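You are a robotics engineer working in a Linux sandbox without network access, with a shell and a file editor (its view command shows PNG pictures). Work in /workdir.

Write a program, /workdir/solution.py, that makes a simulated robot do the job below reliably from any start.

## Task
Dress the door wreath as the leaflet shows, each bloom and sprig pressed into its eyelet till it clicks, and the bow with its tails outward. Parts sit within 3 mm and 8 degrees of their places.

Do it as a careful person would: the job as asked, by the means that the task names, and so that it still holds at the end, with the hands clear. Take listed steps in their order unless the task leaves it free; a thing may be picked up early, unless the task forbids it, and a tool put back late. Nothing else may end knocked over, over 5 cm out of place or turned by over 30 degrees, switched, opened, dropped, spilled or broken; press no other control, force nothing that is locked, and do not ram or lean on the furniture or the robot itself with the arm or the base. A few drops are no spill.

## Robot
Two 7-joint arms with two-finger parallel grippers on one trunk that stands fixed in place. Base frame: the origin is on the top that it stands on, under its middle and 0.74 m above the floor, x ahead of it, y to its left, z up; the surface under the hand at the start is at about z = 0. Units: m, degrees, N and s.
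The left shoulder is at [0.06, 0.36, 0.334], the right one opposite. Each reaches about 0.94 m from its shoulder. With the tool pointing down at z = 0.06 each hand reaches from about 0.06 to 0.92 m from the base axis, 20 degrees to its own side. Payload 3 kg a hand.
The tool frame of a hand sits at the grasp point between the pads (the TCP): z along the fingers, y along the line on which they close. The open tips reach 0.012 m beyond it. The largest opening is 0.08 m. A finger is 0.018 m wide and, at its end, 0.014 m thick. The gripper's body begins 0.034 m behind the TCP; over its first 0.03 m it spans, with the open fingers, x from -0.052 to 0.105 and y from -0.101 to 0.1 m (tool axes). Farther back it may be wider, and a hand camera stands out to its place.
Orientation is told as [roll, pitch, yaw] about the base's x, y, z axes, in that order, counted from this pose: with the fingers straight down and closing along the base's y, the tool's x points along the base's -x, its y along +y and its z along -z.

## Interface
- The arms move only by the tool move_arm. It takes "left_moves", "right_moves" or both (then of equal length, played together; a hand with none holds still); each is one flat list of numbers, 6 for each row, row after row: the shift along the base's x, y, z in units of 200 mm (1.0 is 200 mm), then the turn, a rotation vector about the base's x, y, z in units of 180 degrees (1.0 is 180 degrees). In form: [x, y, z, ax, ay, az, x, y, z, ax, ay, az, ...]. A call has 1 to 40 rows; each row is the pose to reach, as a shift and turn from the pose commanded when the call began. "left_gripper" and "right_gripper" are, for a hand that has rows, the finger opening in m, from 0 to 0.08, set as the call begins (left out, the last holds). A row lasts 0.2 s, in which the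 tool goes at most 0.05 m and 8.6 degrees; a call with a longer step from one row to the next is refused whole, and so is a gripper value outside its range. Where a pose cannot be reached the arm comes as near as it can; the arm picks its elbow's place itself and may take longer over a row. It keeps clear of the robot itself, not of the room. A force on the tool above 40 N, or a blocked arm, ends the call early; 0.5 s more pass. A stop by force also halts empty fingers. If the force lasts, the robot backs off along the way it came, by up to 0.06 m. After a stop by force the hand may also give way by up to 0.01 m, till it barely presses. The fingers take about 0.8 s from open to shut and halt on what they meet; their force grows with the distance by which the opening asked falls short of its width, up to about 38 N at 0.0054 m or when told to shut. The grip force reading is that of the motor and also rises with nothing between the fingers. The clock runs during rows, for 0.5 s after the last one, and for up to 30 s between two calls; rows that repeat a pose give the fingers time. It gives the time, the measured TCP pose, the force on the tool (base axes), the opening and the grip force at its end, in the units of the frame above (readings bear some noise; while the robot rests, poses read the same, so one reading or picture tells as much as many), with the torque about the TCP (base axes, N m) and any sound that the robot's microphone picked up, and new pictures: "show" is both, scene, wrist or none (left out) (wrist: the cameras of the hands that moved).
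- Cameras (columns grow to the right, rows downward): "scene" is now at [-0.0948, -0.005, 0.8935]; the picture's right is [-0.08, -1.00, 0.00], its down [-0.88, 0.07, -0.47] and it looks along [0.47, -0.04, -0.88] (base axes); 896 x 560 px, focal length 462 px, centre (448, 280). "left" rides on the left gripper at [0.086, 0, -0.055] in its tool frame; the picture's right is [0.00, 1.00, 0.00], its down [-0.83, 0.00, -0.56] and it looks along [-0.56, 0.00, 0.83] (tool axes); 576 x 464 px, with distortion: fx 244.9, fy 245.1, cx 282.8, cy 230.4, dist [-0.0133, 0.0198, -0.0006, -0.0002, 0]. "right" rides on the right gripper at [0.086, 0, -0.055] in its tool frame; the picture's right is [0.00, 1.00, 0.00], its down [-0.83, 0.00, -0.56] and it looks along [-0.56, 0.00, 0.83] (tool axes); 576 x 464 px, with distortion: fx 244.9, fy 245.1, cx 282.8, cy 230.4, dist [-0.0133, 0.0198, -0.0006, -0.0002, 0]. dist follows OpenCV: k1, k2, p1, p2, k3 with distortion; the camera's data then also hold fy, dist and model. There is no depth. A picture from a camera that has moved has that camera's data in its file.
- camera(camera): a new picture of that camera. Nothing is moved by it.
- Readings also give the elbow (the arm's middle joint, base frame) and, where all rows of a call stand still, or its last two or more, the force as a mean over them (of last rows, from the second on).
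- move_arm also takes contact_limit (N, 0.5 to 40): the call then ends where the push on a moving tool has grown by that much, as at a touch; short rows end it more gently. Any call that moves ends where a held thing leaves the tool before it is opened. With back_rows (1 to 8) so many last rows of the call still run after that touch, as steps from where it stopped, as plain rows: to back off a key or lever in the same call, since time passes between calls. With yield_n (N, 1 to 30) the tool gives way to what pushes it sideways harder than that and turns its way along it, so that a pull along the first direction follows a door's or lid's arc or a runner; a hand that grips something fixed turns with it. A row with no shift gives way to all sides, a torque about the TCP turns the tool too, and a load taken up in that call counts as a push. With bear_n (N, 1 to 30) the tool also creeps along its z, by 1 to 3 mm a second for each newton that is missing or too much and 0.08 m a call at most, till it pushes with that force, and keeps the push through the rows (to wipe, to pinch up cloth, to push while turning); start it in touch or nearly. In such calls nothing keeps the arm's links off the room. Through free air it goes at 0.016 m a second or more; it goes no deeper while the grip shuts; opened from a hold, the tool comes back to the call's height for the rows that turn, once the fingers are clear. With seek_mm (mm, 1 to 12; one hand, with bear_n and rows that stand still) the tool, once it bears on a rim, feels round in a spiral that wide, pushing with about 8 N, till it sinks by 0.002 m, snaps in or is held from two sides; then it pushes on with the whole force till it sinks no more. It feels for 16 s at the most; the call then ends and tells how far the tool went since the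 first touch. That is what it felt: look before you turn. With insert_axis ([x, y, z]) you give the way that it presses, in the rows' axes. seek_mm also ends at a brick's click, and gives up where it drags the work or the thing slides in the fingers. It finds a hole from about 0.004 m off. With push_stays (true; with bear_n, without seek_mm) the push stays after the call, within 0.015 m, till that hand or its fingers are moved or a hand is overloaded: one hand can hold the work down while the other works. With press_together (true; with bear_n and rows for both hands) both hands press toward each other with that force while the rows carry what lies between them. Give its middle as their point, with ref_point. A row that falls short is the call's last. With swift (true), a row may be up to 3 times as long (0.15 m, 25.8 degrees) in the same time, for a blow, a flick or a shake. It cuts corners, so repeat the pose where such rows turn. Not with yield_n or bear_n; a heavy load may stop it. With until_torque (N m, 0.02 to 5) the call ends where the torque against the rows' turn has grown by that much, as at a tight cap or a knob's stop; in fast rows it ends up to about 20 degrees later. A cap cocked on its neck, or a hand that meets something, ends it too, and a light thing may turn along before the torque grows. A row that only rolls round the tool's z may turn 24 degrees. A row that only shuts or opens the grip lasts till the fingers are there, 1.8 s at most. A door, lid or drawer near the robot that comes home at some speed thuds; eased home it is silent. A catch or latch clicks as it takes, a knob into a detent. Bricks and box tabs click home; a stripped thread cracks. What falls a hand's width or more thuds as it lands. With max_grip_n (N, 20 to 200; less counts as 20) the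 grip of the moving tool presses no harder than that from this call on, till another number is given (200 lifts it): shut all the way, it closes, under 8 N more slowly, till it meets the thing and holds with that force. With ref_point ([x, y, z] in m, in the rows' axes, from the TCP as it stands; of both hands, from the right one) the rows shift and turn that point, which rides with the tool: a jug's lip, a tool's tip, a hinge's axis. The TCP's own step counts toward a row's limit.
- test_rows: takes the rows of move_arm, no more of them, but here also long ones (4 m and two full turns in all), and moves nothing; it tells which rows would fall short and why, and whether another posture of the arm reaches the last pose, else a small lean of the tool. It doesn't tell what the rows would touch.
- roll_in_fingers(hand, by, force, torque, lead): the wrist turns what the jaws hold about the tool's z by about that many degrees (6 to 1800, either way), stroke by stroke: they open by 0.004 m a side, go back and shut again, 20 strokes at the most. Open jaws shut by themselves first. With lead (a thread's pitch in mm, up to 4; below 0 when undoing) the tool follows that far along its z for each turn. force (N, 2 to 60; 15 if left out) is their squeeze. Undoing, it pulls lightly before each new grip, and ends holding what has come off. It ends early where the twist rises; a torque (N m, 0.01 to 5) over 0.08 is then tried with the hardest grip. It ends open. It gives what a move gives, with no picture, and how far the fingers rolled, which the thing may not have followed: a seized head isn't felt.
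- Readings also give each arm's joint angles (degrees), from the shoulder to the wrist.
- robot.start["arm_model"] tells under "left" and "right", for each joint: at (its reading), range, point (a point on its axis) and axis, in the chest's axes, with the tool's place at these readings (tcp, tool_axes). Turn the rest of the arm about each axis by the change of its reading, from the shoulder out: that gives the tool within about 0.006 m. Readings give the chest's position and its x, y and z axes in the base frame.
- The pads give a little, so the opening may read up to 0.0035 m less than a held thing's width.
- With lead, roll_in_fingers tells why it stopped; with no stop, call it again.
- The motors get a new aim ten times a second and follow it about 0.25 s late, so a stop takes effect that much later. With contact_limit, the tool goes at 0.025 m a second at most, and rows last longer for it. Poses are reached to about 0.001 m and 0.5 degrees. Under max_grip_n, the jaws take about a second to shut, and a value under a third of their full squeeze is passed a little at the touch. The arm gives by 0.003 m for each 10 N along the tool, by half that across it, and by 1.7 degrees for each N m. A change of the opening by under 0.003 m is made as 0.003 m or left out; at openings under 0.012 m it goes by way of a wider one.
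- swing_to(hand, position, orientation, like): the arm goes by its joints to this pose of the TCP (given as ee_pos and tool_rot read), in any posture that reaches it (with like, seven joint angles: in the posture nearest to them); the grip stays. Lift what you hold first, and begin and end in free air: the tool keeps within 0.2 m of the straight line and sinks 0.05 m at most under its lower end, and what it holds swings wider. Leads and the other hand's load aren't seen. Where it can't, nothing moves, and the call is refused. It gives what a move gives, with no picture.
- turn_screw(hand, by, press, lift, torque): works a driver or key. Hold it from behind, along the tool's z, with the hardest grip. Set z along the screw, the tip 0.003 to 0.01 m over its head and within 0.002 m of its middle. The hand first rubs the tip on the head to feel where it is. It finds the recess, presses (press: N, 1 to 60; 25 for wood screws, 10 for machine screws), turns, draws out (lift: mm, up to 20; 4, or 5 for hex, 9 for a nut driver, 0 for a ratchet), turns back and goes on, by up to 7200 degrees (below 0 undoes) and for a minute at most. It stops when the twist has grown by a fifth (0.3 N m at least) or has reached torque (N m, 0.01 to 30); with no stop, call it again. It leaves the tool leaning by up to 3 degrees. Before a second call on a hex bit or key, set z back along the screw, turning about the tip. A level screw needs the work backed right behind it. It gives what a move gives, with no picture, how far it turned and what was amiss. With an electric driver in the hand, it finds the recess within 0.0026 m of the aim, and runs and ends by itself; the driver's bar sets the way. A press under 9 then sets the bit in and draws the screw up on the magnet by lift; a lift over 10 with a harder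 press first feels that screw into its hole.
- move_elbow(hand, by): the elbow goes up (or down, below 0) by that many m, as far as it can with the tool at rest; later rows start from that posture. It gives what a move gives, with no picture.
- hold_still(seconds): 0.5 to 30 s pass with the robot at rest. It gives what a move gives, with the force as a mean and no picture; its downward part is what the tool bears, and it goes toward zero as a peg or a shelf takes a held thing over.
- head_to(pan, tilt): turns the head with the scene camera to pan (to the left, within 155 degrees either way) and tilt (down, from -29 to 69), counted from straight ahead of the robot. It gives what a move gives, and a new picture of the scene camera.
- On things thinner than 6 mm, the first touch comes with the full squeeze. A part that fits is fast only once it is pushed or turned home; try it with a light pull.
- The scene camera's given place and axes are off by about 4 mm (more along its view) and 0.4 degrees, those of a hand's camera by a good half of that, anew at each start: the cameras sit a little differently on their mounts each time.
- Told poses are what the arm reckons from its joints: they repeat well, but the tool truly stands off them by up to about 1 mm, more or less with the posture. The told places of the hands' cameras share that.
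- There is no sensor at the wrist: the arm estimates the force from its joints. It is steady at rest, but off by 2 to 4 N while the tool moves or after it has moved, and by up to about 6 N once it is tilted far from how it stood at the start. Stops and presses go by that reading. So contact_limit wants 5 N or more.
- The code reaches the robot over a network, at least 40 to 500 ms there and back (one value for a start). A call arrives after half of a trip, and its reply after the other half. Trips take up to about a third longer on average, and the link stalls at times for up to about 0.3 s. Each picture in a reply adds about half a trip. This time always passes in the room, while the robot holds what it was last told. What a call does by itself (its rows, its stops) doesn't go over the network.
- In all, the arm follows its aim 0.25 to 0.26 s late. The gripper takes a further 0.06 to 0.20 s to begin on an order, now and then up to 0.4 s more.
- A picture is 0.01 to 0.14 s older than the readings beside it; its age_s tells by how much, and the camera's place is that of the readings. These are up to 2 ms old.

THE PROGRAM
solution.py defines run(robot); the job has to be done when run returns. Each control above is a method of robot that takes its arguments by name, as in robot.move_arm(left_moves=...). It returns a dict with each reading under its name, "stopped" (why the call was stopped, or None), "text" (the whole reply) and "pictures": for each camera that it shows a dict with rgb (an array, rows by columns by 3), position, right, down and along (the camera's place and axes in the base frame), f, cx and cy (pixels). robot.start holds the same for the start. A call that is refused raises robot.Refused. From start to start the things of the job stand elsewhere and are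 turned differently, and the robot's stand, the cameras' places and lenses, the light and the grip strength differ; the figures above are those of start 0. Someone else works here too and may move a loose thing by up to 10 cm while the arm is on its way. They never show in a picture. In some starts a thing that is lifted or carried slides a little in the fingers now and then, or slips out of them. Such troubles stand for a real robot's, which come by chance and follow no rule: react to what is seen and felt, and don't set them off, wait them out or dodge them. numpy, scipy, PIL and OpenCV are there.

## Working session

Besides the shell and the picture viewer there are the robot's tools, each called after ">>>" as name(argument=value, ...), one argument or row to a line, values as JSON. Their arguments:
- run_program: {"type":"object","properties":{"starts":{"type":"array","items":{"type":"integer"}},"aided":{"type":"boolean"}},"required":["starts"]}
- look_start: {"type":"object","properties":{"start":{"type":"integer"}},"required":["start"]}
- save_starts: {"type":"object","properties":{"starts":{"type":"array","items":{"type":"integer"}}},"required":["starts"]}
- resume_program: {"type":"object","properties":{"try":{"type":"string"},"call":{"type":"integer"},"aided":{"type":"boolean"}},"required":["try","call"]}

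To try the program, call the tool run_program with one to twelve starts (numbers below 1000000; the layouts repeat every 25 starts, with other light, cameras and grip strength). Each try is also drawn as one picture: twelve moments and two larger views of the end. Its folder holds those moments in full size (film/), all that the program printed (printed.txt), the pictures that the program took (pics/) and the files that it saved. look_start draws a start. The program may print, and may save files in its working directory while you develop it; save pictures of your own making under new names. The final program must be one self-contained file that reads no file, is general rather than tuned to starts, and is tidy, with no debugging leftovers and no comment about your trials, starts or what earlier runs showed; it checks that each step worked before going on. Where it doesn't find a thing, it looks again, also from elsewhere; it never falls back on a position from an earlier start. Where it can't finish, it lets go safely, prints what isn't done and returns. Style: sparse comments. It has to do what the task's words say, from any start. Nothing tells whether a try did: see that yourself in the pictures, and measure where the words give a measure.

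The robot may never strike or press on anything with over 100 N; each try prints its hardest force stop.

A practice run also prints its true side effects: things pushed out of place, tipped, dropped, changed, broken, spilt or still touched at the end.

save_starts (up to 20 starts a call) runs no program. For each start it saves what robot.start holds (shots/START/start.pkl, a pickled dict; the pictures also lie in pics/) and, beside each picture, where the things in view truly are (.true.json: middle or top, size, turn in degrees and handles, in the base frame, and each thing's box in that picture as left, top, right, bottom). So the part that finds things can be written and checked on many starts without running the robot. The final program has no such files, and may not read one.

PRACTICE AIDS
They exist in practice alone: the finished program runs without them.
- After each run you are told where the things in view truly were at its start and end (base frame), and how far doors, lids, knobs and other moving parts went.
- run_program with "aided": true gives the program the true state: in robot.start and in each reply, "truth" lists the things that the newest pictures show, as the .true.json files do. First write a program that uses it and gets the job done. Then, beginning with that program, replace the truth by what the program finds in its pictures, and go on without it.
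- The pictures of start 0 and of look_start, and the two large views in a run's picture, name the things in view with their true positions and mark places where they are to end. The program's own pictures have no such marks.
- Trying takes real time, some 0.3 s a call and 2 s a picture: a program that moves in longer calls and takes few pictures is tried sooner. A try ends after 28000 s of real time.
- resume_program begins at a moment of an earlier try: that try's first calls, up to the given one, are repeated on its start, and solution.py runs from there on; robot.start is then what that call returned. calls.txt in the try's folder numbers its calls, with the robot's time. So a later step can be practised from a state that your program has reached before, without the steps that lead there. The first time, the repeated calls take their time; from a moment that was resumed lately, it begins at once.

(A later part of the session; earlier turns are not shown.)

>>> run_program(
  starts=[71,52,54,57,58,60,62,64,65,66,67,99],
  aided=true,
)

```text
start 71: the program ran to its end; ended at 756 s after 458 calls; force stops 0; side effects: none; picture: runs/030_start71/film.png
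truly, at the start (base frame, m): wreath ring middle [0.308, -0.226, 0.01], turned -89.0 degrees; leaf sprig middle [0.281, 0.155, 0.025], turned -158.0 degrees; pompom flower middle [0.279, -0.581, 0.025], turned -92.0 degrees; wreath rose middle [0.207, -0.022, 0.027], turned -90.0 degrees; leaf sprig middle [0.476, 0.144, 0.013], turned -59.0 degrees; wreath rose middle [0.282, -0.509, 0.027], turned -92.0 degrees; pompom flower middle [0.109, 0.018, 0.019], turned -122.0 degrees; wreath rose middle [0.351, 0.122, 0.027], turned -90.0 degrees; leaf sprig middle [0.285, -0.437, 0.025], turned -92.0 degrees; wreath rose middle [0.207, 0.122, 0.027], turned -90.0 degrees; pompom flower middle [0.279, -0.022, 0.025], turned -90.0 degrees; leaf sprig middle [0.354, -0.512, 0.025], turned -92.0 degrees; wreath rose middle [0.279, 0.05, 0.027], turned -90.0 degrees; wreath rose middle [0.357, -0.44, 0.027], turned -92.0 degrees; wreath bow middle [0.413, 0.05, 0.021], turned -90.0 degrees; door wreath leaflet middle [0.577, -0.29, 0.133], turned -89.0 degrees
truly, at the end (base frame, m): wreath ring middle [0.307, -0.231, 0.01], turned -89.0 degrees; leaf sprig middle [0.338, -0.116, 0.027], turned 86.0 degrees; wreath rose middle [0.411, -0.248, 0.029], turned 141.0 degrees; pompom flower middle [0.405, -0.289, 0.027], turned -84.0 degrees; wreath rose middle [0.302, -0.345, 0.029], turned 15.0 degrees; leaf sprig middle [0.343, -0.344, 0.027], turned 173.0 degrees; wreath rose middle [0.37, -0.142, 0.029], turned -149.0 degrees; pompom flower middle [0.402, -0.168, 0.027], turned -41.0 degrees; wreath rose middle [0.224, -0.144, 0.029], turned -107.0 degrees; leaf sprig middle [0.195, -0.296, 0.027], turned -127.0 degrees; wreath rose middle [0.41, -0.209, 0.029],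 turned -124.0 degrees; pompom flower middle [0.255, -0.116, 0.027], turned -106.0 degrees; wreath rose middle [0.374, -0.316, 0.029], turned -54.0 degrees; leaf sprig middle [0.192, -0.17, 0.027], turned 123.0 degrees; wreath rose middle [0.296, -0.117, 0.029], turned -141.0 degrees; pompom flower middle [0.261, -0.347, 0.027], turned -71.0 degrees

start 52: the program ran to its end; ended at 819 s after 427 calls; force stops 0; side effects: none; picture: runs/030_start52/film.png
truly, at the start (base frame, m): wreath ring middle [0.294, -0.179, 0.01], turned -90.0 degrees; leaf sprig middle [0.331, 0.159, 0.025], turned -89.0 degrees; wreath rose middle [0.263, -0.388, 0.027], turned -90.0 degrees; pompom flower middle [0.334, -0.532, 0.025], turned -90.0 degrees; wreath rose middle [0.26, 0.014, 0.027], turned -89.0 degrees; leaf sprig middle [0.404, 0.087, 0.025], turned -89.0 degrees; wreath rose middle [0.334, -0.46, 0.027], turned -90.0 degrees; pompom flower middle [0.15, 0.073, 0.019], turned -135.0 degrees; wreath rose middle [0.403, 0.159, 0.027], turned -89.0 degrees; leaf sprig middle [0.335, -0.388, 0.025], turned -90.0 degrees; wreath rose middle [0.184, 0.151, 0.021], turned -82.0 degrees; pompom flower middle [0.332, 0.015, 0.025], turned -89.0 degrees; wreath rose middle [0.262, -0.532, 0.027], turned -90.0 degrees; leaf sprig middle [0.406, -0.46, 0.025], turned -90.0 degrees; wreath rose middle [0.332, 0.087, 0.027], turned -89.0 degrees; wreath rose middle [0.407, -0.388, 0.027], turned -90.0 degrees
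truly, at the end (base frame, m): wreath ring middle [0.287, -0.185, 0.01], turned -91.0 degrees; leaf sprig middle [0.322, -0.071, 0.027], turned -153.0 degrees; wreath rose middle [0.207, -0.095, 0.029], turned -110.0 degrees; pompom flower middle [0.382, -0.247, 0.027], turned -47.0 degrees; wreath rose middle [0.277, -0.299, 0.029], turned -116.0 degrees; leaf sprig middle [0.174, -0.12, 0.027], turned 123.0 degrees; wreath rose middle [0.281, -0.07, 0.029], turned -71.0 degrees; pompom flower middle [0.239, -0.069, 0.027], turned -119.0 degrees; wreath rose middle [0.204, -0.272, 0.029], turned 14.0 degrees; leaf sprig middle [0.318, -0.3, 0.027], turned 154.0 degrees; wreath rose middle [0.39, -0.167, 0.029], turned -101.0 degrees; pompom flower middle [0.235, -0.299, 0.027], turned 57.0 degrees; wreath rose middle [0.353, -0.099, 0.029], turned -147.0 degrees; leaf sprig middle [0.172, -0.246, 0.027], turned 72.0 degrees; wreath rose middle [0.35, -0.273, 0.029], turned -28.0 degrees; pompom flower middle [0.385, -0.126, 0.027], turned 95.0 degrees

start 54: the program ran to its end; ended at 874 s after 451 calls; force stops 0; side effects: none; picture: runs/030_start54/film.png
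truly, at the start (base frame, m): wreath ring middle [0.31, 0.03, 0.01], turned 88.0 degrees; leaf sprig middle [0.329, 0.372, 0.025], turned -90.0 degrees; wreath rose middle [0.264, -0.175, 0.027], turned -92.0 degrees; pompom flower middle [0.332, -0.321, 0.025], turned -92.0 degrees; wreath rose middle [0.257, 0.228, 0.027], turned -90.0 degrees; leaf sprig middle [0.401, 0.3, 0.025], turned -90.0 degrees; wreath rose middle [0.334, -0.249, 0.027], turned -92.0 degrees; pompom flower middle [0.199, 0.304, 0.014], turned 100.0 degrees; wreath rose middle [0.401, 0.372, 0.027], turned -90.0 degrees; leaf sprig middle [0.336, -0.177, 0.025], turned -92.0 degrees; wreath rose middle [0.257, 0.372, 0.027], turned -90.0 degrees; pompom flower middle [0.329, 0.228, 0.025], turned -90.0 degrees; wreath rose middle [0.184, -0.278, 0.021], turned 26.0 degrees; leaf sprig middle [0.406, -0.251, 0.025], turned -92.0 degrees; wreath rose middle [0.329, 0.3, 0.027], turned -90.0 degrees; pompom flower middle [0.193, -0.202, 0.019], turned -123.0 degrees
truly, at the end (base frame, m): wreath ring middle [0.31, 0.027, 0.01], turned 86.0 degrees; leaf sprig middle [0.428, 0.083, 0.027], turned -1.0 degrees; wreath rose middle [0.386, -0.066, 0.029], turned 65.0 degrees; pompom flower middle [0.353, -0.091, 0.027], turned -102.0 degrees; wreath rose middle [0.326, 0.141, 0.029], turned -43.0 degrees; leaf sprig middle [0.27, -0.085, 0.027], turned -130.0 degrees; wreath rose middle [0.311, -0.087, 0.029], turned -38.0 degrees; pompom flower middle [0.218, 0.094, 0.027], turned 173.0 degrees; wreath rose middle [0.397, 0.11, 0.029], turned -64.0 degrees; leaf sprig middle [0.284, 0.144, 0.027], turned -63.0 degrees; wreath rose middle [0.206, 0.014, 0.029], turned -10.0 degrees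; pompom flower middle [0.21, -0.027, 0.027], turned 175.0 degrees; wreath rose middle [0.241, -0.055, 0.029], turned -62.0 degrees; leaf sprig middle [0.42, -0.043, 0.027], turned -80.0 degrees; wreath rose middle [0.252, 0.118, 0.029], turned -149.0 degrees; pompom flower middle [0.367, 0.139, 0.027], turned -171.0 degrees

start 57: the program ran to its end; ended at 1032 s after 475 calls; force stops 0; side effects: none; picture: runs/030_start57/film.png
truly, at the start (base frame, m): wreath ring middle [0.362, -0.18, 0.01], turned -86.0 degrees; leaf sprig middle [0.336, 0.179, 0.025], turned -88.0 degrees; wreath rose middle [0.257, -0.378, 0.027], turned -90.0 degrees; pompom flower middle [0.329, -0.522, 0.025], turned -90.0 degrees; wreath rose middle [0.27, 0.032, 0.027], turned -88.0 degrees; leaf sprig middle [0.411, 0.11, 0.025], turned -88.0 degrees; wreath rose middle [0.329, -0.45, 0.027], turned -90.0 degrees; pompom flower middle [0.148, 0.075, 0.019], turned 64.0 degrees; wreath rose middle [0.408, 0.182, 0.027], turned -88.0 degrees; leaf sprig middle [0.329, -0.378, 0.025], turned -90.0 degrees; wreath rose middle [0.147, 0.141, 0.021], turned 90.0 degrees; pompom flower middle [0.342, 0.035, 0.025], turned -88.0 degrees; wreath rose middle [0.257, -0.522, 0.027], turned -90.0 degrees; leaf sprig middle [0.401, -0.45, 0.025], turned -90.0 degrees; wreath rose middle [0.339, 0.107, 0.027], turned -88.0 degrees; wreath rose middle [0.401, -0.378, 0.027], turned -90.0 degrees
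truly, at the end (base frame, m): wreath ring middle [0.364, -0.186, 0.01], turned -87.0 degrees; leaf sprig middle [0.392, -0.07, 0.027], turned -156.0 degrees; wreath rose middle [0.466, -0.161, 0.029], turned 11.0 degrees; pompom flower middle [0.457, -0.121, 0.027], turned -119.0 degrees; wreath rose middle [0.424, -0.096, 0.029], turned 140.0 degrees; leaf sprig middle [0.247, -0.128, 0.027], turned -68.0 degrees; wreath rose middle [0.351, -0.072, 0.029], turned -33.0 degrees; pompom flower middle [0.463, -0.242, 0.027], turned 116.0 degrees; wreath rose middle [0.279, -0.101, 0.029], turned 2.0 degrees; leaf sprig middle [0.402, -0.298, 0.027], turned -40.0 degrees; wreath rose middle [0.467, -0.201, 0.029], turned 28.0 degrees; pompom flower middle [0.309, -0.073, 0.027], turned -115.0 degrees; wreath rose middle [0.432, -0.269, 0.029], turned 68.0 degrees; leaf sprig middle [0.253, -0.253, 0.027], turned -18.0 degrees; wreath rose middle [0.361, -0.3, 0.029], turned -4.0 degrees; pompom flower middle [0.319, -0.303, 0.027], turned -122.0 degrees
Setback: the red rose is not in the fingers

start 58: the program ran to its end; ended at 704 s after 422 calls; force stops 0; side effects: none; picture: runs/030_start58/film.png
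truly, at the start (base frame, m): wreath ring middle [0.362, -0.172, 0.01], turned -90.0 degrees; leaf sprig middle [0.339, 0.187, 0.025], turned -89.0 degrees; wreath rose middle [0.257, -0.378, 0.027], turned -90.0 degrees; pompom flower middle [0.329, -0.522, 0.025], turned -90.0 degrees; wreath rose middle [0.269, 0.042, 0.027], turned -89.0 degrees; leaf sprig middle [0.412, 0.116, 0.025], turned -89.0 degrees; wreath rose middle [0.329, -0.45, 0.027], turned -90.0 degrees; pompom flower middle [0.17, 0.059, 0.019], turned -14.0 degrees; wreath rose middle [0.411, 0.188, 0.027], turned -89.0 degrees; leaf sprig middle [0.329, -0.378, 0.025], turned -90.0 degrees; wreath rose middle [0.092, 0.098, 0.021], turned 86.0 degrees; pompom flower middle [0.341, 0.043, 0.025], turned -89.0 degrees; wreath rose middle [0.257, -0.522, 0.027], turned -90.0 degrees; leaf sprig middle [0.401, -0.45, 0.025], turned -90.0 degrees; wreath rose middle [0.34, 0.115, 0.027], turned -89.0 degrees; wreath rose middle [0.401, -0.378, 0.027], turned -90.0 degrees
truly, at the end (base frame, m): wreath ring middle [0.366, -0.176, 0.01], turned -91.0 degrees; leaf sprig middle [0.398, -0.291, 0.027], turned -84.0 degrees; wreath rose middle [0.284, -0.264, 0.029], turned -123.0 degrees; pompom flower middle [0.463, -0.116, 0.027], turned -114.0 degrees; wreath rose middle [0.359, -0.062, 0.029], turned -178.0 degrees; leaf sprig middle [0.4, -0.062, 0.027], turned -124.0 degrees; wreath rose middle [0.431, -0.09, 0.029], turned -66.0 degrees; pompom flower middle [0.318, -0.061, 0.027], turned 24.0 degrees; wreath rose middle [0.469, -0.157, 0.029], turned -86.0 degrees; leaf sprig middle [0.253, -0.112, 0.027], turned -174.0 degrees; wreath rose middle [0.286, -0.087, 0.029], turned 35.0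 degrees; pompom flower middle [0.315, -0.291, 0.027], turned 179.0 degrees; wreath rose middle [0.43, -0.264, 0.029], turned 94.0 degrees; leaf sprig middle [0.252, -0.238, 0.027], turned 128.0 degrees; wreath rose middle [0.357, -0.29, 0.029], turned -102.0 degrees; pompom flower middle [0.462, -0.238, 0.027], turned -138.0 degrees

start 60: the program ran to its end; ended at 933 s after 428 calls; force stops 0; side effects: none; picture: runs/030_start60/film.png
truly, at the start (base frame, m): wreath ring middle [0.313, -0.17, 0.01], turned -93.0 degrees; leaf sprig middle [0.329, 0.172, 0.025], turned -90.0 degrees; wreath rose middle [0.257, -0.378, 0.027], turned -90.0 degrees; pompom flower middle [0.329, -0.522, 0.025], turned -90.0 degrees; wreath rose middle [0.257, 0.028, 0.027], turned -90.0 degrees; leaf sprig middle [0.401, 0.1, 0.025], turned -90.0 degrees; wreath rose middle [0.329, -0.45, 0.027], turned -90.0 degrees; pompom flower middle [0.177, 0.054, 0.019], turned 63.0 degrees; wreath rose middle [0.401, 0.172, 0.027], turned -90.0 degrees; leaf sprig middle [0.329, -0.378, 0.025], turned -90.0 degrees; wreath rose middle [0.067, 0.149, 0.021], turned 136.0 degrees; pompom flower middle [0.329, 0.028, 0.025], turned -90.0 degrees; wreath rose middle [0.257, -0.522, 0.027], turned -90.0 degrees; leaf sprig middle [0.431, -0.569, 0.013], turned 17.0 degrees; wreath rose middle [0.329, 0.1, 0.027], turned -90.0 degrees; wreath rose middle [0.401, -0.378, 0.027], turned -90.0 degrees
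truly, at the end (base frame, m): wreath ring middle [0.318, -0.174, 0.01], turned -94.0 degrees; leaf sprig middle [0.208, -0.104, 0.027], turned -180.0 degrees; wreath rose middle [0.419, -0.2, 0.029], turned -8.0 degrees; pompom flower middle [0.41, -0.241, 0.027], turned 29.0 degrees; wreath rose middle [0.377, -0.265, 0.029], turned -110.0 degrees; leaf sprig middle [0.2, -0.229, 0.027], turned 129.0 degrees; wreath rose middle [0.317, -0.059, 0.029], turned -41.0 degrees; pompom flower middle [0.418, -0.12, 0.027], turned -19.0 degrees; wreath rose middle [0.231, -0.257, 0.029], turned 4.0 degrees; leaf sprig middle [0.344, -0.29, 0.027], turned 139.0 degrees; wreath rose middle [0.422, -0.161, 0.029], turned 119.0 degrees; pompom flower middle [0.276, -0.056, 0.027], turned -81.0 degrees; wreath rose middle [0.388, -0.091, 0.029], turned 136.0 degrees; leaf sprig middle [0.359, -0.062, 0.027], turned -113.0 degrees; wreath rose middle [0.302, -0.287, 0.029], turned -21.0 degrees; pompom flower middle [0.261, -0.285, 0.027], turned -56.0 degrees

start 62: the program ran to its end; ended at 770 s after 423 calls; force stops 0; side effects: none; picture: runs/030_start62/film.png
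truly, at the start (base frame, m): wreath ring middle [0.354, 0.03, 0.01], turned -88.0 degrees; leaf sprig middle [0.342, 0.372, 0.025], turned -93.0 degrees; wreath rose middle [0.268, -0.179, 0.027], turned -92.0 degrees; pompom flower middle [0.334, -0.326, 0.025], turned -92.0 degrees; wreath rose middle [0.263, 0.232, 0.027], turned -93.0 degrees; leaf sprig middle [0.411, 0.296, 0.025], turned -93.0 degrees; wreath rose middle [0.337, -0.254, 0.027], turned -92.0 degrees; pompom flower middle [0.267, 0.304, 0.025], turned -93.0 degrees; wreath rose middle [0.414, 0.368, 0.027], turned -93.0 degrees; leaf sprig middle [0.34, -0.182, 0.025], turned -92.0 degrees; wreath rose middle [0.27, 0.376, 0.027], turned -93.0 degrees; pompom flower middle [0.335, 0.228, 0.025], turned -93.0 degrees; wreath rose middle [0.262, -0.323, 0.027], turned -92.0 degrees; leaf sprig middle [0.409, -0.257, 0.025], turned -92.0 degrees; wreath rose middle [0.339, 0.3, 0.027], turned -93.0 degrees; pompom flower middle [0.184, -0.228, 0.019], turned -63.0 degrees
truly, at the end (base frame, m): wreath ring middle [0.354, 0.031, 0.01], turned -88.0 degrees; leaf sprig middle [0.238, 0.091, 0.027], turned -153.0 degrees; wreath rose middle [0.275, -0.059, 0.029], turned -11.0 degrees; pompom flower middle [0.452, -0.026, 0.027], turned -73.0 degrees; wreath rose middle [0.42, -0.053, 0.029], turned -37.0 degrees; leaf sprig middle [0.384, 0.147, 0.027], turned 32.0 degrees; wreath rose middle [0.342, 0.145, 0.029], turned -162.0 degrees; pompom flower middle [0.301, 0.145, 0.027], turned 149.0 degrees; wreath rose middle [0.27, 0.118, 0.029], turned -142.0 degrees; leaf sprig middle [0.241, -0.035, 0.027], turned 165.0 degrees; wreath rose middle [0.456, 0.054, 0.029], turned -174.0 degrees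; pompom flower middle [0.449, 0.095, 0.027], turned 148.0 degrees; wreath rose middle [0.349, -0.083, 0.029], turned -69.0 degrees; leaf sprig middle [0.39, -0.082, 0.027], turned -95.0 degrees; wreath rose middle [0.416, 0.12, 0.029], turned -100.0 degrees; pompom flower middle [0.307, -0.085, 0.027], turned -98.0 degrees

start 64: the program ran to its end; ended at 855 s after 416 calls; force stops 0; side effects: none; picture: runs/030_start64/film.png
truly, at the start (base frame, m): wreath ring middle [0.365, -0.085, 0.01], turned -92.0 degrees; leaf sprig middle [0.336, 0.323, 0.013], turned -18.0 degrees; wreath rose middle [0.268, -0.284, 0.027], turned -90.0 degrees; pompom flower middle [0.34, -0.428, 0.025], turned -90.0 degrees; wreath rose middle [0.257, 0.128, 0.027], turned -90.0 degrees; leaf sprig middle [0.401, 0.2, 0.025], turned -90.0 degrees; wreath rose middle [0.34, -0.356, 0.027], turned -90.0 degrees; pompom flower middle [0.257, 0.2, 0.025], turned -90.0 degrees; wreath rose middle [0.401, 0.272, 0.027], turned -90.0 degrees; leaf sprig middle [0.34, -0.284, 0.025], turned -90.0 degrees; wreath rose middle [0.11, 0.198, 0.021], turned -76.0 degrees; pompom flower middle [0.329, 0.128, 0.025], turned -90.0 degrees; wreath rose middle [0.268, -0.428, 0.027], turned -90.0 degrees; leaf sprig middle [0.412, -0.356, 0.025], turned -90.0 degrees; wreath rose middle [0.329, 0.2, 0.027], turned -90.0 degrees; pompom flower middle [0.176, -0.304, 0.019], turned 62.0 degrees
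truly, at the end (base frame, m): wreath ring middle [0.37, -0.086, 0.01], turned -91.0 degrees; leaf sprig middle [0.406, 0.028, 0.027], turned 133.0 degrees; wreath rose middle [0.286, -0.172, 0.029], turned 13.0 degrees; pompom flower middle [0.317, -0.2, 0.027], turned -38.0 degrees; wreath rose middle [0.432, -0.174, 0.029], turned -70.0 degrees; leaf sprig middle [0.257, -0.02, 0.027], turned -167.0 degrees; wreath rose middle [0.364, 0.028, 0.029], turned -109.0 degrees; pompom flower middle [0.464, -0.149, 0.027], turned -152.0 degrees; wreath rose middle [0.29, 0.004, 0.029], turned -117.0 degrees; leaf sprig middle [0.254, -0.146, 0.027], turned 1.0 degrees; wreath rose middle [0.472, -0.108, 0.029], turned -99.0 degrees; pompom flower middle [0.467, -0.028, 0.027], turned -169.0 degrees; wreath rose middle [0.436, -0.001, 0.029], turned -173.0 degrees; leaf sprig middle [0.4, -0.201, 0.027], turned -117.0 degrees; wreath rose middle [0.359, -0.2, 0.029], turned -147.0 degrees; pompom flower middle [0.323, 0.03, 0.027], turned 37.0 degrees

start 65: the program ran to its end; ended at 807 s after 409 calls; force stops 0; side effects: none; picture: runs/030_start65/film.png
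truly, at the start (base frame, m): wreath ring middle [0.342, 0.112, 0.01], turned 90.0 degrees; leaf sprig middle [0.329, 0.472, 0.025], turned -90.0 degrees; wreath rose middle [0.266, -0.082, 0.027], turned -92.0 degrees; pompom flower middle [0.333, -0.229, 0.025], turned -92.0 degrees; wreath rose middle [0.257, 0.328, 0.027], turned -90.0 degrees; leaf sprig middle [0.401, 0.4, 0.025], turned -90.0 degrees; wreath rose middle [0.336, -0.157, 0.027], turned -92.0 degrees; wreath rose middle [0.401, 0.472, 0.027], turned -90.0 degrees; leaf sprig middle [0.338, -0.085, 0.025], turned -92.0 degrees; pompom flower middle [0.329, 0.328, 0.025], turned -90.0 degrees; wreath rose middle [0.168, -0.191, 0.021], turned -106.0 degrees; leaf sprig middle [0.408, -0.16, 0.025], turned -92.0 degrees; wreath rose middle [0.329, 0.4, 0.027], turned -90.0 degrees; pompom flower middle [0.189, -0.106, 0.019], turned -178.0 degrees; wreath rose middle [0.41, -0.088, 0.027], turned -92.0 degrees; wreath bow middle [0.527, 0.479, 0.013], turned 62.0 degrees
truly, at the end (base frame, m): wreath ring middle [0.341, 0.114, 0.01], turned 89.0 degrees; leaf sprig middle [0.454, 0.049, 0.027], turned -136.0 degrees; wreath rose middle [0.421, 0.024, 0.029], turned -128.0 degrees; pompom flower middle [0.246, 0.176, 0.027], turned 23.0 degrees; wreath rose middle [0.279, 0.202, 0.029], turned -53.0 degrees; leaf sprig middle [0.457, 0.175, 0.027], turned -139.0 degrees; wreath rose middle [0.348, -0.001, 0.029], turned -160.0 degrees; pompom flower middle [0.244, 0.055, 0.027], turned -128.0 degrees; wreath rose middle [0.238, 0.096, 0.029], turned -167.0 degrees; leaf sprig middle [0.306, 0.0, 0.027], turned -138.0 degrees; wreath rose middle [0.239, 0.135, 0.029], turned -101.0 degrees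; pompom flower middle [0.389, -0.002, 0.027], turned -116.0 degrees; wreath rose middle [0.276, 0.028, 0.029], turned -60.0 degrees; leaf sprig middle [0.31, 0.229, 0.027], turned 60.0 degrees; wreath rose middle [0.352, 0.227, 0.029], turned -147.0 degrees; pompom flower middle [0.393, 0.228, 0.027], turned -82.0 degrees

start 66: the program ran to its end; ended at 1588 s after 780 calls; force stops 0; side effects: none; picture: runs/030_start66/film.png
truly, at the start (base frame, m): wreath ring middle [0.366, -0.075, 0.01], turned -89.0 degrees; leaf sprig middle [0.331, 0.264, 0.025], turned -87.0 degrees; wreath rose middle [0.265, -0.274, 0.027], turned -93.0 degrees; pompom flower middle [0.329, -0.422, 0.025], turned -93.0 degrees; wreath rose middle [0.266, 0.117, 0.027], turned -87.0 degrees; leaf sprig middle [0.523, 0.278, 0.013], turned -60.0 degrees; wreath rose middle [0.333, -0.35, 0.027], turned -93.0 degrees; pompom flower middle [0.078, 0.163, 0.019], turned -62.0 degrees; wreath rose middle [0.403, 0.267, 0.027], turned -87.0 degrees; leaf sprig middle [0.337, -0.278, 0.025], turned -93.0 degrees; wreath rose middle [0.156, 0.228, 0.021], turned -113.0 degrees; pompom flower middle [0.338, 0.12, 0.025], turned -87.0 degrees; wreath rose middle [0.257, -0.418, 0.027], turned -93.0 degrees; leaf sprig middle [0.405, -0.354, 0.025], turned -93.0 degrees; wreath rose middle [0.334, 0.192, 0.027], turned -87.0 degrees; wreath rose middle [0.409, -0.282, 0.027], turned -93.0 degrees
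truly, at the end (base frame, m): wreath ring middle [0.358, -0.078, 0.01], turned -89.0 degrees; leaf sprig middle [0.242, -0.018, 0.027], turned -136.0 degrees; wreath rose middle [0.279, -0.168, 0.029], turned -112.0 degrees; pompom flower middle [0.305, 0.036, 0.027], turned 68.0 degrees; wreath rose middle [0.42, 0.011, 0.029], turned 17.0 degrees; leaf sprig middle [0.394, -0.191, 0.027], turned -39.0 degrees; wreath rose middle [0.352, -0.192, 0.029], turned -51.0 degrees; pompom flower middle [0.452, -0.015, 0.027], turned -128.0 degrees; wreath rose middle [0.46, -0.056, 0.029], turned 161.0 degrees; leaf sprig middle [0.245, -0.144, 0.027], turned -116.0 degrees; wreath rose middle [0.274, 0.008, 0.029], turned -38.0 degrees; pompom flower middle [0.311, -0.194, 0.027], turned -111.0 degrees; wreath rose middle [0.346, 0.036, 0.029], turned 162.0 degrees; leaf sprig middle [0.388, 0.037, 0.027], turned -62.0 degrees; wreath rose middle [0.424, -0.163, 0.029], turned -34.0 degrees; pompom flower middle [0.456, -0.136, 0.027], turned 0.0 degrees
Setback: the pompom is not where it was seen
Setback: the pompom does not go in
Setback: the pompom does not go in

start 67: the program ran to its end; ended at 761 s after 435 calls; force stops 0; side effects: none; picture: runs/030_start67/film.png
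truly, at the start (base frame, m): wreath ring middle [0.359, 0.027, 0.01], turned -86.0 degrees; leaf sprig middle [0.345, 0.474, 0.018], turned 71.0 degrees; wreath rose middle [0.257, -0.178, 0.027], turned -90.0 degrees; pompom flower middle [0.329, -0.322, 0.025], turned -90.0 degrees; wreath rose middle [0.272, 0.227, 0.027], turned -86.0 degrees; leaf sprig middle [0.411, 0.308, 0.025], turned -86.0 degrees; wreath rose middle [0.329, -0.25, 0.027], turned -90.0 degrees; pompom flower middle [0.267, 0.299, 0.025], turned -86.0 degrees; wreath rose middle [0.406, 0.38, 0.027], turned -86.0 degrees; leaf sprig middle [0.329, -0.178, 0.025], turned -90.0 degrees; wreath rose middle [0.166, 0.292, 0.021], turned -74.0 degrees; pompom flower middle [0.344, 0.231, 0.025], turned -86.0 degrees; wreath rose middle [0.173, -0.221, 0.021], turned 103.0 degrees; leaf sprig middle [0.401, -0.25, 0.025], turned -90.0 degrees; wreath rose middle [0.339, 0.303, 0.027], turned -86.0 degrees; pompom flower middle [0.257, -0.25, 0.025], turned -90.0 degrees
truly, at the end (base frame, m): wreath ring middle [0.357, 0.026, 0.01], turned -86.0 degrees; leaf sprig middle [0.248, -0.045, 0.027], turned -64.0 degrees; wreath rose middle [0.461, 0.015, 0.029], turned -78.0 degrees; pompom flower middle [0.458, -0.027, 0.027], turned -1.0 degrees; wreath rose middle [0.341, 0.139, 0.029], turned -168.0 degrees; leaf sprig middle [0.399, -0.085, 0.027], turned 110.0 degrees; wreath rose middle [0.415, 0.118, 0.029], turned -114.0 degrees; pompom flower middle [0.299, 0.138, 0.027], turned -56.0 degrees; wreath rose middle [0.283, -0.068, 0.029], turned -125.0 degrees; leaf sprig middle [0.239, 0.081, 0.027], turned -81.0 degrees; wreath rose middle [0.459, 0.054, 0.029], turned -157.0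 degrees; pompom flower middle [0.316, -0.092, 0.027], turned 167.0 degrees; wreath rose middle [0.358, -0.088, 0.029], turned -135.0 degrees; leaf sprig middle [0.382, 0.143, 0.027], turned -89.0 degrees; wreath rose middle [0.428, -0.055, 0.029], turned -120.0 degrees; pompom flower middle [0.449, 0.094, 0.027], turned -136.0 degrees

start 99: the program ran to its end; ended at 1019 s after 529 calls; force stops 0; side effects: none; picture: runs/030_start99/film.png
truly, at the start (base frame, m): wreath ring middle [0.348, -0.181, 0.01], turned -91.0 degrees; leaf sprig middle [0.334, 0.269, 0.018], turned -12.0 degrees; wreath rose middle [0.257, -0.378, 0.027], turned -90.0 degrees; pompom flower middle [0.329, -0.522, 0.025], turned -90.0 degrees; wreath rose middle [0.257, 0.028, 0.027], turned -90.0 degrees; leaf sprig middle [0.401, 0.1, 0.025], turned -90.0 degrees; wreath rose middle [0.329, -0.45, 0.027], turned -90.0 degrees; pompom flower middle [0.091, 0.052, 0.019], turned 145.0 degrees; wreath rose middle [0.401, 0.172, 0.027], turned -90.0 degrees; leaf sprig middle [0.329, -0.378, 0.025], turned -90.0 degrees; wreath rose middle [0.166, 0.108, 0.021], turned -31.0 degrees; pompom flower middle [0.329, 0.028, 0.025], turned -90.0 degrees; leaf sprig middle [0.401, -0.45, 0.025], turned -90.0 degrees; wreath rose middle [0.329, 0.1, 0.027], turned -90.0 degrees; wreath rose middle [0.401, -0.378, 0.027], turned -90.0 degrees; wreath bow middle [0.463, 0.1, 0.021], turned -90.0 degrees
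truly, at the end (base frame, m): wreath ring middle [0.342, -0.189, 0.01], turned -93.0 degrees; leaf sprig middle [0.381, -0.077, 0.027], turned -129.0 degrees; wreath rose middle [0.256, -0.274, 0.029], turned -117.0 degrees; pompom flower middle [0.287, -0.302, 0.027], turned -95.0 degrees; wreath rose middle [0.402, -0.279, 0.029], turned 172.0 degrees; leaf sprig middle [0.37, -0.305, 0.027], turned -132.0 degrees; wreath rose middle [0.339, -0.075, 0.029], turned -98.0 degrees; pompom flower middle [0.298, -0.072, 0.027], turned -157.0 degrees; wreath rose middle [0.444, -0.214, 0.029], turned -96.0 degrees; leaf sprig middle [0.231, -0.121, 0.027], turned -171.0 degrees; wreath rose middle [0.446, -0.175, 0.029], turned -67.0 degrees; pompom flower middle [0.436, -0.255, 0.027], turned 169.0 degrees; wreath rose middle [0.411, -0.106, 0.029], turned 159.0 degrees; leaf sprig middle [0.225, -0.247, 0.027], turned -26.0 degrees; wreath rose middle [0.329, -0.303, 0.029], turned -54.0 degrees; pompom flower middle [0.441, -0.134, 0.027], turned -86.0 degrees
Setback: the sprig is not in the fingers
Setback: the right arm was stopped on its way
```

```bash
cd /workdir; ./S 30; ./L 30 66 | grep -n "Setback" | cut -c1-120; ./L 30 66 | awk '/Setback the pompom is not/{f=1} f' | grep -v "REFUSED" | sed -E 's/ \([0-9.]+s\)//; s/ t[0-9]+ / /; s/tip moved \[[^]]*\] //; s/ q \[.*//; s/\[ +/[/g; s/ +/ /g; s/.contact_limit.: //' | head -75 | cut -c1-170
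```

```text
== 030_start52 17 seated; seeks 3; downs 0; refused 4; END t 818.3 calls 427
== 030_start54 17 seated; seeks 2; downs 1; refused 0; END t 874.0 calls 451
== 030_start57 17 seated; seeks 3; downs 1; refused 3; END t 1031.3 calls 475
   #219 ! move_arm ['stopped in row 4 (left hand): the held thing left the tool; the commanded pose is now the measured one']
#220 t481 fit_next: Setback the red rose is not in the fingers
== 030_start58 17 seated; seeks 2; downs 0; refused 5; END t 703.7 calls 422
== 030_start60 17 seated; seeks 3; downs 0; refused 1; END t 932.9 calls 428
== 030_start62 17 seated; seeks 0; downs 0; refused 0; END t 770.1 calls 423
== 030_start64 17 seated; seeks 2; downs 0; refused 2; END t 854.7 calls 416
== 030_start65 17 seated; seeks 0; downs 0; refused 0; END t 806.6 calls 409
== 030_start66 17 seated; seeks 4; downs 13; refused 3; END t 1587.5 calls 780
#247 t504 measure: Setback the pompom is not where it was seen
#422 t887 fit_next: Setback the pompom does not go in
#552 t1165 fit_next: Setback the pompom does not go in
== 030_start67 17 seated; seeks 1; downs 1; refused 0; END t 761.3 calls 435
== 030_start71 17 seated; seeks 1; downs 0; refused 5; END t 756.1 calls 458
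== 030_start99 17 seated; seeks 4; downs 2; refused 2; END t 1018.9 calls 529
   #135 ! move_arm ['stopped in row 1 (left hand): the held thing left the tool; the commanded pose is now the measured one']
#136 t296 fit_next: Setback the sprig is not in the fingers
   #389 ! swing_to ['stopped (right hand): the held thing left the tool; the commanded pose is now the measured one']
#389 t751 enter: Setback the right arm was stopped on its way
134:#247 t504 measure: Setback the pompom is not where it was seen
196:#422 t887 fit_next: Setback the pompom does not go in
234:#552 t1165 fit_next: Setback the pompom does not go in
#247 measure: Setback the pompom is not where it was seen
#258 check_ring n 7 seat 0 moved [0. 0.]
#258 survey ring [349.4 -78.2] -178.8 pom[186 154] pom[178 -424] n=8
#260 measure pompom tilt 48 /0 err [4.9 0.3 12.5] at [180 -425 35] fits [0.78] pic 80
#260 plan_grip right lean 50 slant 37 cost 9.7
#264 measure pompom tilt 0 /0 err [0.6 -0.8 -0.4] at [179 -423 25] fits [0.8 0.77] pic 81
#264 plan_grip right ROUGH lean 52 slant 52 cost 6.3
#270 measure pompom tilt 0 /0 err [0.8 -0.7 -0.4] at [179 -423 25] fits [0.8 0.76 0.85] pic 82
#272 measure pompom tilt 1 /0 err [0.8 -1. -0.4] at [179 -423 25] fits [0.8 0.77 0.84 0.86] pic 83
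#277 feel tilt 1 /5 err [-0.2 -0.7 -0.2] core [0. 2.6 0.7] turn 0.3 fit 0.85 w 35.7 pic 84
 go {6} ok False off [-0.3 -0.5 1.7] F [-2.5 -1.8 0.1] 
#284 set_down at [239.7 -538.4 24.7] tilt 0
#295 measure pompom tilt 0 /0 err [0.2 0.6 -0.6] at [239 -535 24] fits [0.86 0.78] pic 87
#295 plan_grip right lean -10 slant 10 cost 2.9
#297 measure pompom tilt 0 /0 err [0.4 0.7 -0.6] at [239 -535 24] fits [0.86 0.77 0.83] pic 88
#299 measure pompom tilt 0 /0 err [0.3 0.8 -0.6] at [239 -535 24] fits [0.85 0.78 0.83 0.8 ] pic 89
#304 feel tilt 1 /1 err [0.5 0.2 -0.6] core [0. -0.2 0.4] turn 1.0 fit 0.78 w 36.6 pic 90
#310 feel tilt 2 /1 err [-0.9 -0.9 1.2] core [-0. -0.1 -1.9] turn 1.6 fit 0.78 w 36.6 pic 91
#310 check_ring n 5 seat 13 moved [-0.1 -0.1]
#311 feel tilt 2 /2 err [-0.3 0. 0.3] core [0. 0.3 1. ] turn 1.6 fit 0.70 w 36.6 pic 92
#311 check_ring n 3 seat 13 moved [0.2 1. ]
 go {7} ok False off [-0.1 -0. 1.9] F [-2.5 -2.2 2.7] 
#313 enter True seat 13 depth 2.6 cost 2.2 slant 10
 go {26} ok True off [-0.1 -0.1 7.3] F [-8.5 -3.4 22.9] snap
#318 check_ring n 4 seat 13 moved [0.1 0.3]
#318 press seat 13 pompom ==========
#322 measure pompom tilt 178 /180 err [0.1 -0.4 -1.3] at [168 157 11] fits [0.76 0.76] pic 95
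#322 plan_grip right lean 150 slant 28 cost 40.7
#325 measure pompom tilt 179 /180 err [-0.1 -0.3 -1.2] at [167 157 11] fits [0.76 0.76 0.71] pic 96
#327 measure pompom tilt 179 /180 err [-0. -0.2 -0.9] at [167 157 11] fits [0.77 0.75 0.71 0.69] pic 97
#332 feel tilt 180 /178 err [-0.4 -1. 0.6] core [-0. 0.4 -1. ] turn 0.3 fit 0.65 w 36.6 pic 98
 go {6} ok True off [-0.5 0.2 0.3] F [-4.7 -2.3 -0.8] 
#340 set_down at [419.5 162.2 50. ] tilt 85
#344 measure pompom tilt 179 /180 err [0.5 0. -1.6] at [416 187 28] fits [0.87 0.89] pic 101
#344 plan_grip right lean 145 slant 34 cost 39.6
#346 measure pompom tilt 178 /180 err [0.4 -0.2 -1.3] at [416 187 29] fits [0.87 0.89 0.9 ] pic 102
#348 measure pompom tilt 178 /180 err [0.3 -0.3 -1.1] at [416 187 29] fits [0.87 0.88 0.9 0.7 ] pic 103
#353 feel tilt 178 /179 err [0.4 0. -0.6] core [-0. -0.1 -0.3] turn 0.0 fit 0.65 w 36.0 pic 104
 go {6} ok True off [-0.1 0.1 -0.2] F [-4.8 -1.7 -2.6] 
#360 set_down at [419.9 162.1 50. ] tilt 80
#364 measure pompom tilt 179 /180 err [0.1 0.1 -1.9] at [412 190 28] fits [0.88 0.89] pic 107
#364 plan_grip right lean 150 slant 29 cost 40.5
#366 measure pompom tilt 179 /180 err [-0. -0.1 -1.3] at [412 189 29] fits [0.87 0.88 0.89] pic 108
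#368 measure pompom tilt 179 /180 err [-0. -0.2 -1. ] at [412 189 29] fits [0.87 0.87 0.9 0.77] pic 109
#373 feel tilt 179 /179 err [-0.2 -0.5 0.6] core [-0. 0.2 -0.6] turn 0.4 fit 0.69 w 36.0 pic 110
 go {6} ok True off [0.2 -0.1 -0.3] F [-4.3 -3. -2.3] 
#381 set_down at [420.2 -338.1 48.4] tilt 85
#385 measure pompom tilt 179 /180 err [-0. -0.3 -1.4] at [400 -319 29] fits [0.84 0.78] pic 113
#385 plan_grip right lean 140 slant 40 cost 39.6
#387 measure pompom tilt 180 /180 err [0. -0.3 -1.2] at [400 -319 29] fits [0.84 0.78 0.87] pic 114
#389 measure pompom tilt 179 /180 err [-0.1 -0.3 -0.8] at [399 -319 29] fits [0.84 0.76 0.87 0.41] pic 115
#394 feel tilt 179 /180 err [0.5 -0.1 -0.1] core [-0. 0.2 -0.4] turn 0.0 fit 0.57 w 35.7 pic 116
 go {6} ok True off [-0.3 0.5 -0. ] F [-4.1 -1.9 -2.5] 
#402 set_down at [419.7 -397.5 41.9] tilt 80
#406 measure pompom tilt 179 /180 err [0.3 -0.2 -2.1] at [414 -370 28] fits [0.82 0.88] pic 119
#406 plan_grip right lean 145 slant 34 cost 40.2
#408 measure pompom tilt 180 /180 err [0.3 -0.2 -1.3] at [414 -370 29] fits [0.82 0.88 0.89] pic 120
#410 measure pompom tilt 179 /180 err [0.3 -0.2 -0.9] at [414 -370 29] fits [0.82 0.86 0.9 0.63] pic 121
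#415 feel tilt 179 /178 err [-0.3 -0.6 -0.5] core [-0. 0.2 -0.4] turn 0.5 fit 0.57 w 36.0 pic 122
 go {6} ok True off [0. -0.3 0. ] F [-4.6 -3.5 -3. ] 
#422 set_down at [420.1 -398.3 49.1] tilt 80
#422 fit_next: Setback the pompom does not go in
#433 check_ring n 7 seat 0 moved [-0.1 -0.6]
#433 survey ring [349.4 -77.7] -178.6 n=7
#437 measure pompom tilt 178 /180 err [-0.4 -0.7 -1.2] at [403 -374 29] fits [0.88 0.86] pic 130
#437 plan_grip right lean 140 slant 39 cost 39.4
#442 measure pompom tilt 179 /180 err [-0.5 -0.4 -0.9] at [403 -374 29] fits [0.88 0.85 0.87] pic 131
#444 measure pompom tilt 179 /180 err [-0.6 -0.3 -0.8] at [403 -374 29] fits [0.88 0.84 0.87 0.5 ] pic 132
#449 feel tilt 178 /180 err [-0.1 0.1 -0.1] core [-0. -0.2 -0.1] turn 0.8 fit 0.53 w 36.3 pic 133
 go {6} ok True off [0.3 -0.7 -0.3] F [-4.8 -3.9 -2.1] 
#456 set_down at [420.3 -398.7 48.9] tilt 75
#460 measure pompom tilt 179 /180 err [0.2 -0.5 -1.3] at [409 -371 29] fits [0.86 0.88] pic 136
#460 plan_grip right lean 140 slant 39 cost 39.5
#464 measure pompom tilt 180 /180 err [0.2 -0.4 -1. ] at [409 -371 29] fits [0.86 0.89 0.88] pic 137
#466 measure pompom tilt 179 /180 err [0.1 -0.4 -0.7] at [409 -371 29] fits [0.86 0.88 0.88 0.45] pic 138
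```

```bash
cd /workdir; ./L 30 66 | awk '/#552 t/{f=1} f' | grep -E "set_down|plan_grip|press" | sed -E 's/ \([0-9.]+s\)//; s/ t[0-9]+ / /; s/ q \[.*//; s/\[ +/[/g; s/ +/ /g' | head -12; echo; grep -h -A3 "set_down" runs/0{2[2-9],30}*/dev.txt | grep -E "set_down|measure" | awk '/set_down/{t=$NF; next} t!=""{ if (t>20) print t, $0; t=""}' | sed -E 's/#[0-9]+ t[0-9]+ measure \([0-9.]+s\)//; s/err.*//' | sort -k2,2 -k1,1n | uniq -c
```

```text
#552 set_down at [420.1 -397.7 50.7] tilt 80
#567 plan_grip right lean 140 slant 39 cost 39.3
#587 set_down at [419.8 -397.7 49. ] tilt 75
#591 plan_grip right lean -100 slant 56 cost 31.0
#608 set_down at [420.2 -398.1 39.5] tilt 60
#612 plan_grip left lean -10 slant 39 cost 3.9
#635 press seat 14 pompom ==========
#635 plan_grip left lean 0 slant 0 cost 2.9
#655 press seat 5 pompom ==========
#655 plan_grip right lean -5 slant 5 cost 3.4
#682 press seat 6 pompom ==========
#682 plan_grip right lean -10 slant 10 cost 3.1

      1 fingers  bow tilt 0 at [479 399  31] fits [0.91 0.94] pic 21
      1 43  bow tilt 57 /56 
      1 50  bow tilt 79 /79 
      1 50  bow tilt 83 /86 
      1 50  bow tilt 87 /90 
      2 50  bow tilt 90 /90 
      1 fingers  pink rose tilt 59 /56 
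      1 way  pink rose tilt 55 /55 
      1 50  pink rose tilt 55 /55 
      1 100  pink rose tilt 56 /55 
      1 fingers  pompom tilt 177 /180 
      1 way  pompom tilt 177 /180 
      1 way  pompom tilt 46 /48 
      1 42  pompom tilt 48 /49 
      1 50  pompom tilt 41 /49 
      1 50  pompom tilt 48 /48 
      2 50  pompom tilt 48 /49 
      1 60  pompom tilt 49 /49 
      1 75  pompom tilt 156 /156 
      2 75  pompom tilt 179 /180 
      1 80  pompom tilt 175 /180 
      2 80  pompom tilt 179 /180 
      3 85  pompom tilt 179 /180 
      1 95  pompom tilt 173 /180 
      1 95  pompom tilt 177 /180 
      1 95  pompom tilt 95 /90 
      1 100  pompom tilt 178 /180 
      1 100  pompom tilt 179 /180 
      1 47  red rose tilt 66 /69 
      1 55  red rose tilt 52 at [ 279 -401   33] fits [0.87 0.93] pic 77
      1 90  red rose tilt 58 /56 
      1 90  red rose tilt 59 /55 
      1 arm  sprig tilt 0 /0 
      1 way  sprig tilt 156 /150 
      1 48  sprig tilt 52 /53 
      1 48  sprig tilt 54 /53 
      1 49  sprig tilt 53 /53 
      1 50  sprig tilt 54 /53 
      1 50  sprig tilt 54 /54 
      1 50  sprig tilt 55 /53 
      1 50  sprig tilt 55 /54 
      1 60  sprig tilt 55 /54 
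      1 60  sprig tilt 57 /55 
      3 65  sprig tilt 51 /53 
      2 65  sprig tilt 52 /53 
      1 65  sprig tilt 53 /53 
      1 65  sprig tilt 55 /53 
      1 70  sprig tilt 149 /150 
      2 70  sprig tilt 51 /53 
      3 70  sprig tilt 52 /53 
      4 70  sprig tilt 53 /53 
      2 70  sprig tilt 54 /53 
      1 70  sprig tilt 55 /54 
      1 70  sprig tilt 55 /55 
      1 75  sprig tilt 147 /150 
      1 75  sprig tilt 54 /53 
      1 80  sprig tilt 146 /150 
      1 80  sprig tilt 149 /150 
      1 80  sprig tilt 150 /150 
      1 80  sprig tilt 152 /150 
      1 85  sprig tilt 151 /150 
      1 100  sprig tilt 99 /100 
      1 103  sprig tilt 99 /100 
      1 127  sprig tilt 150 /150 
```

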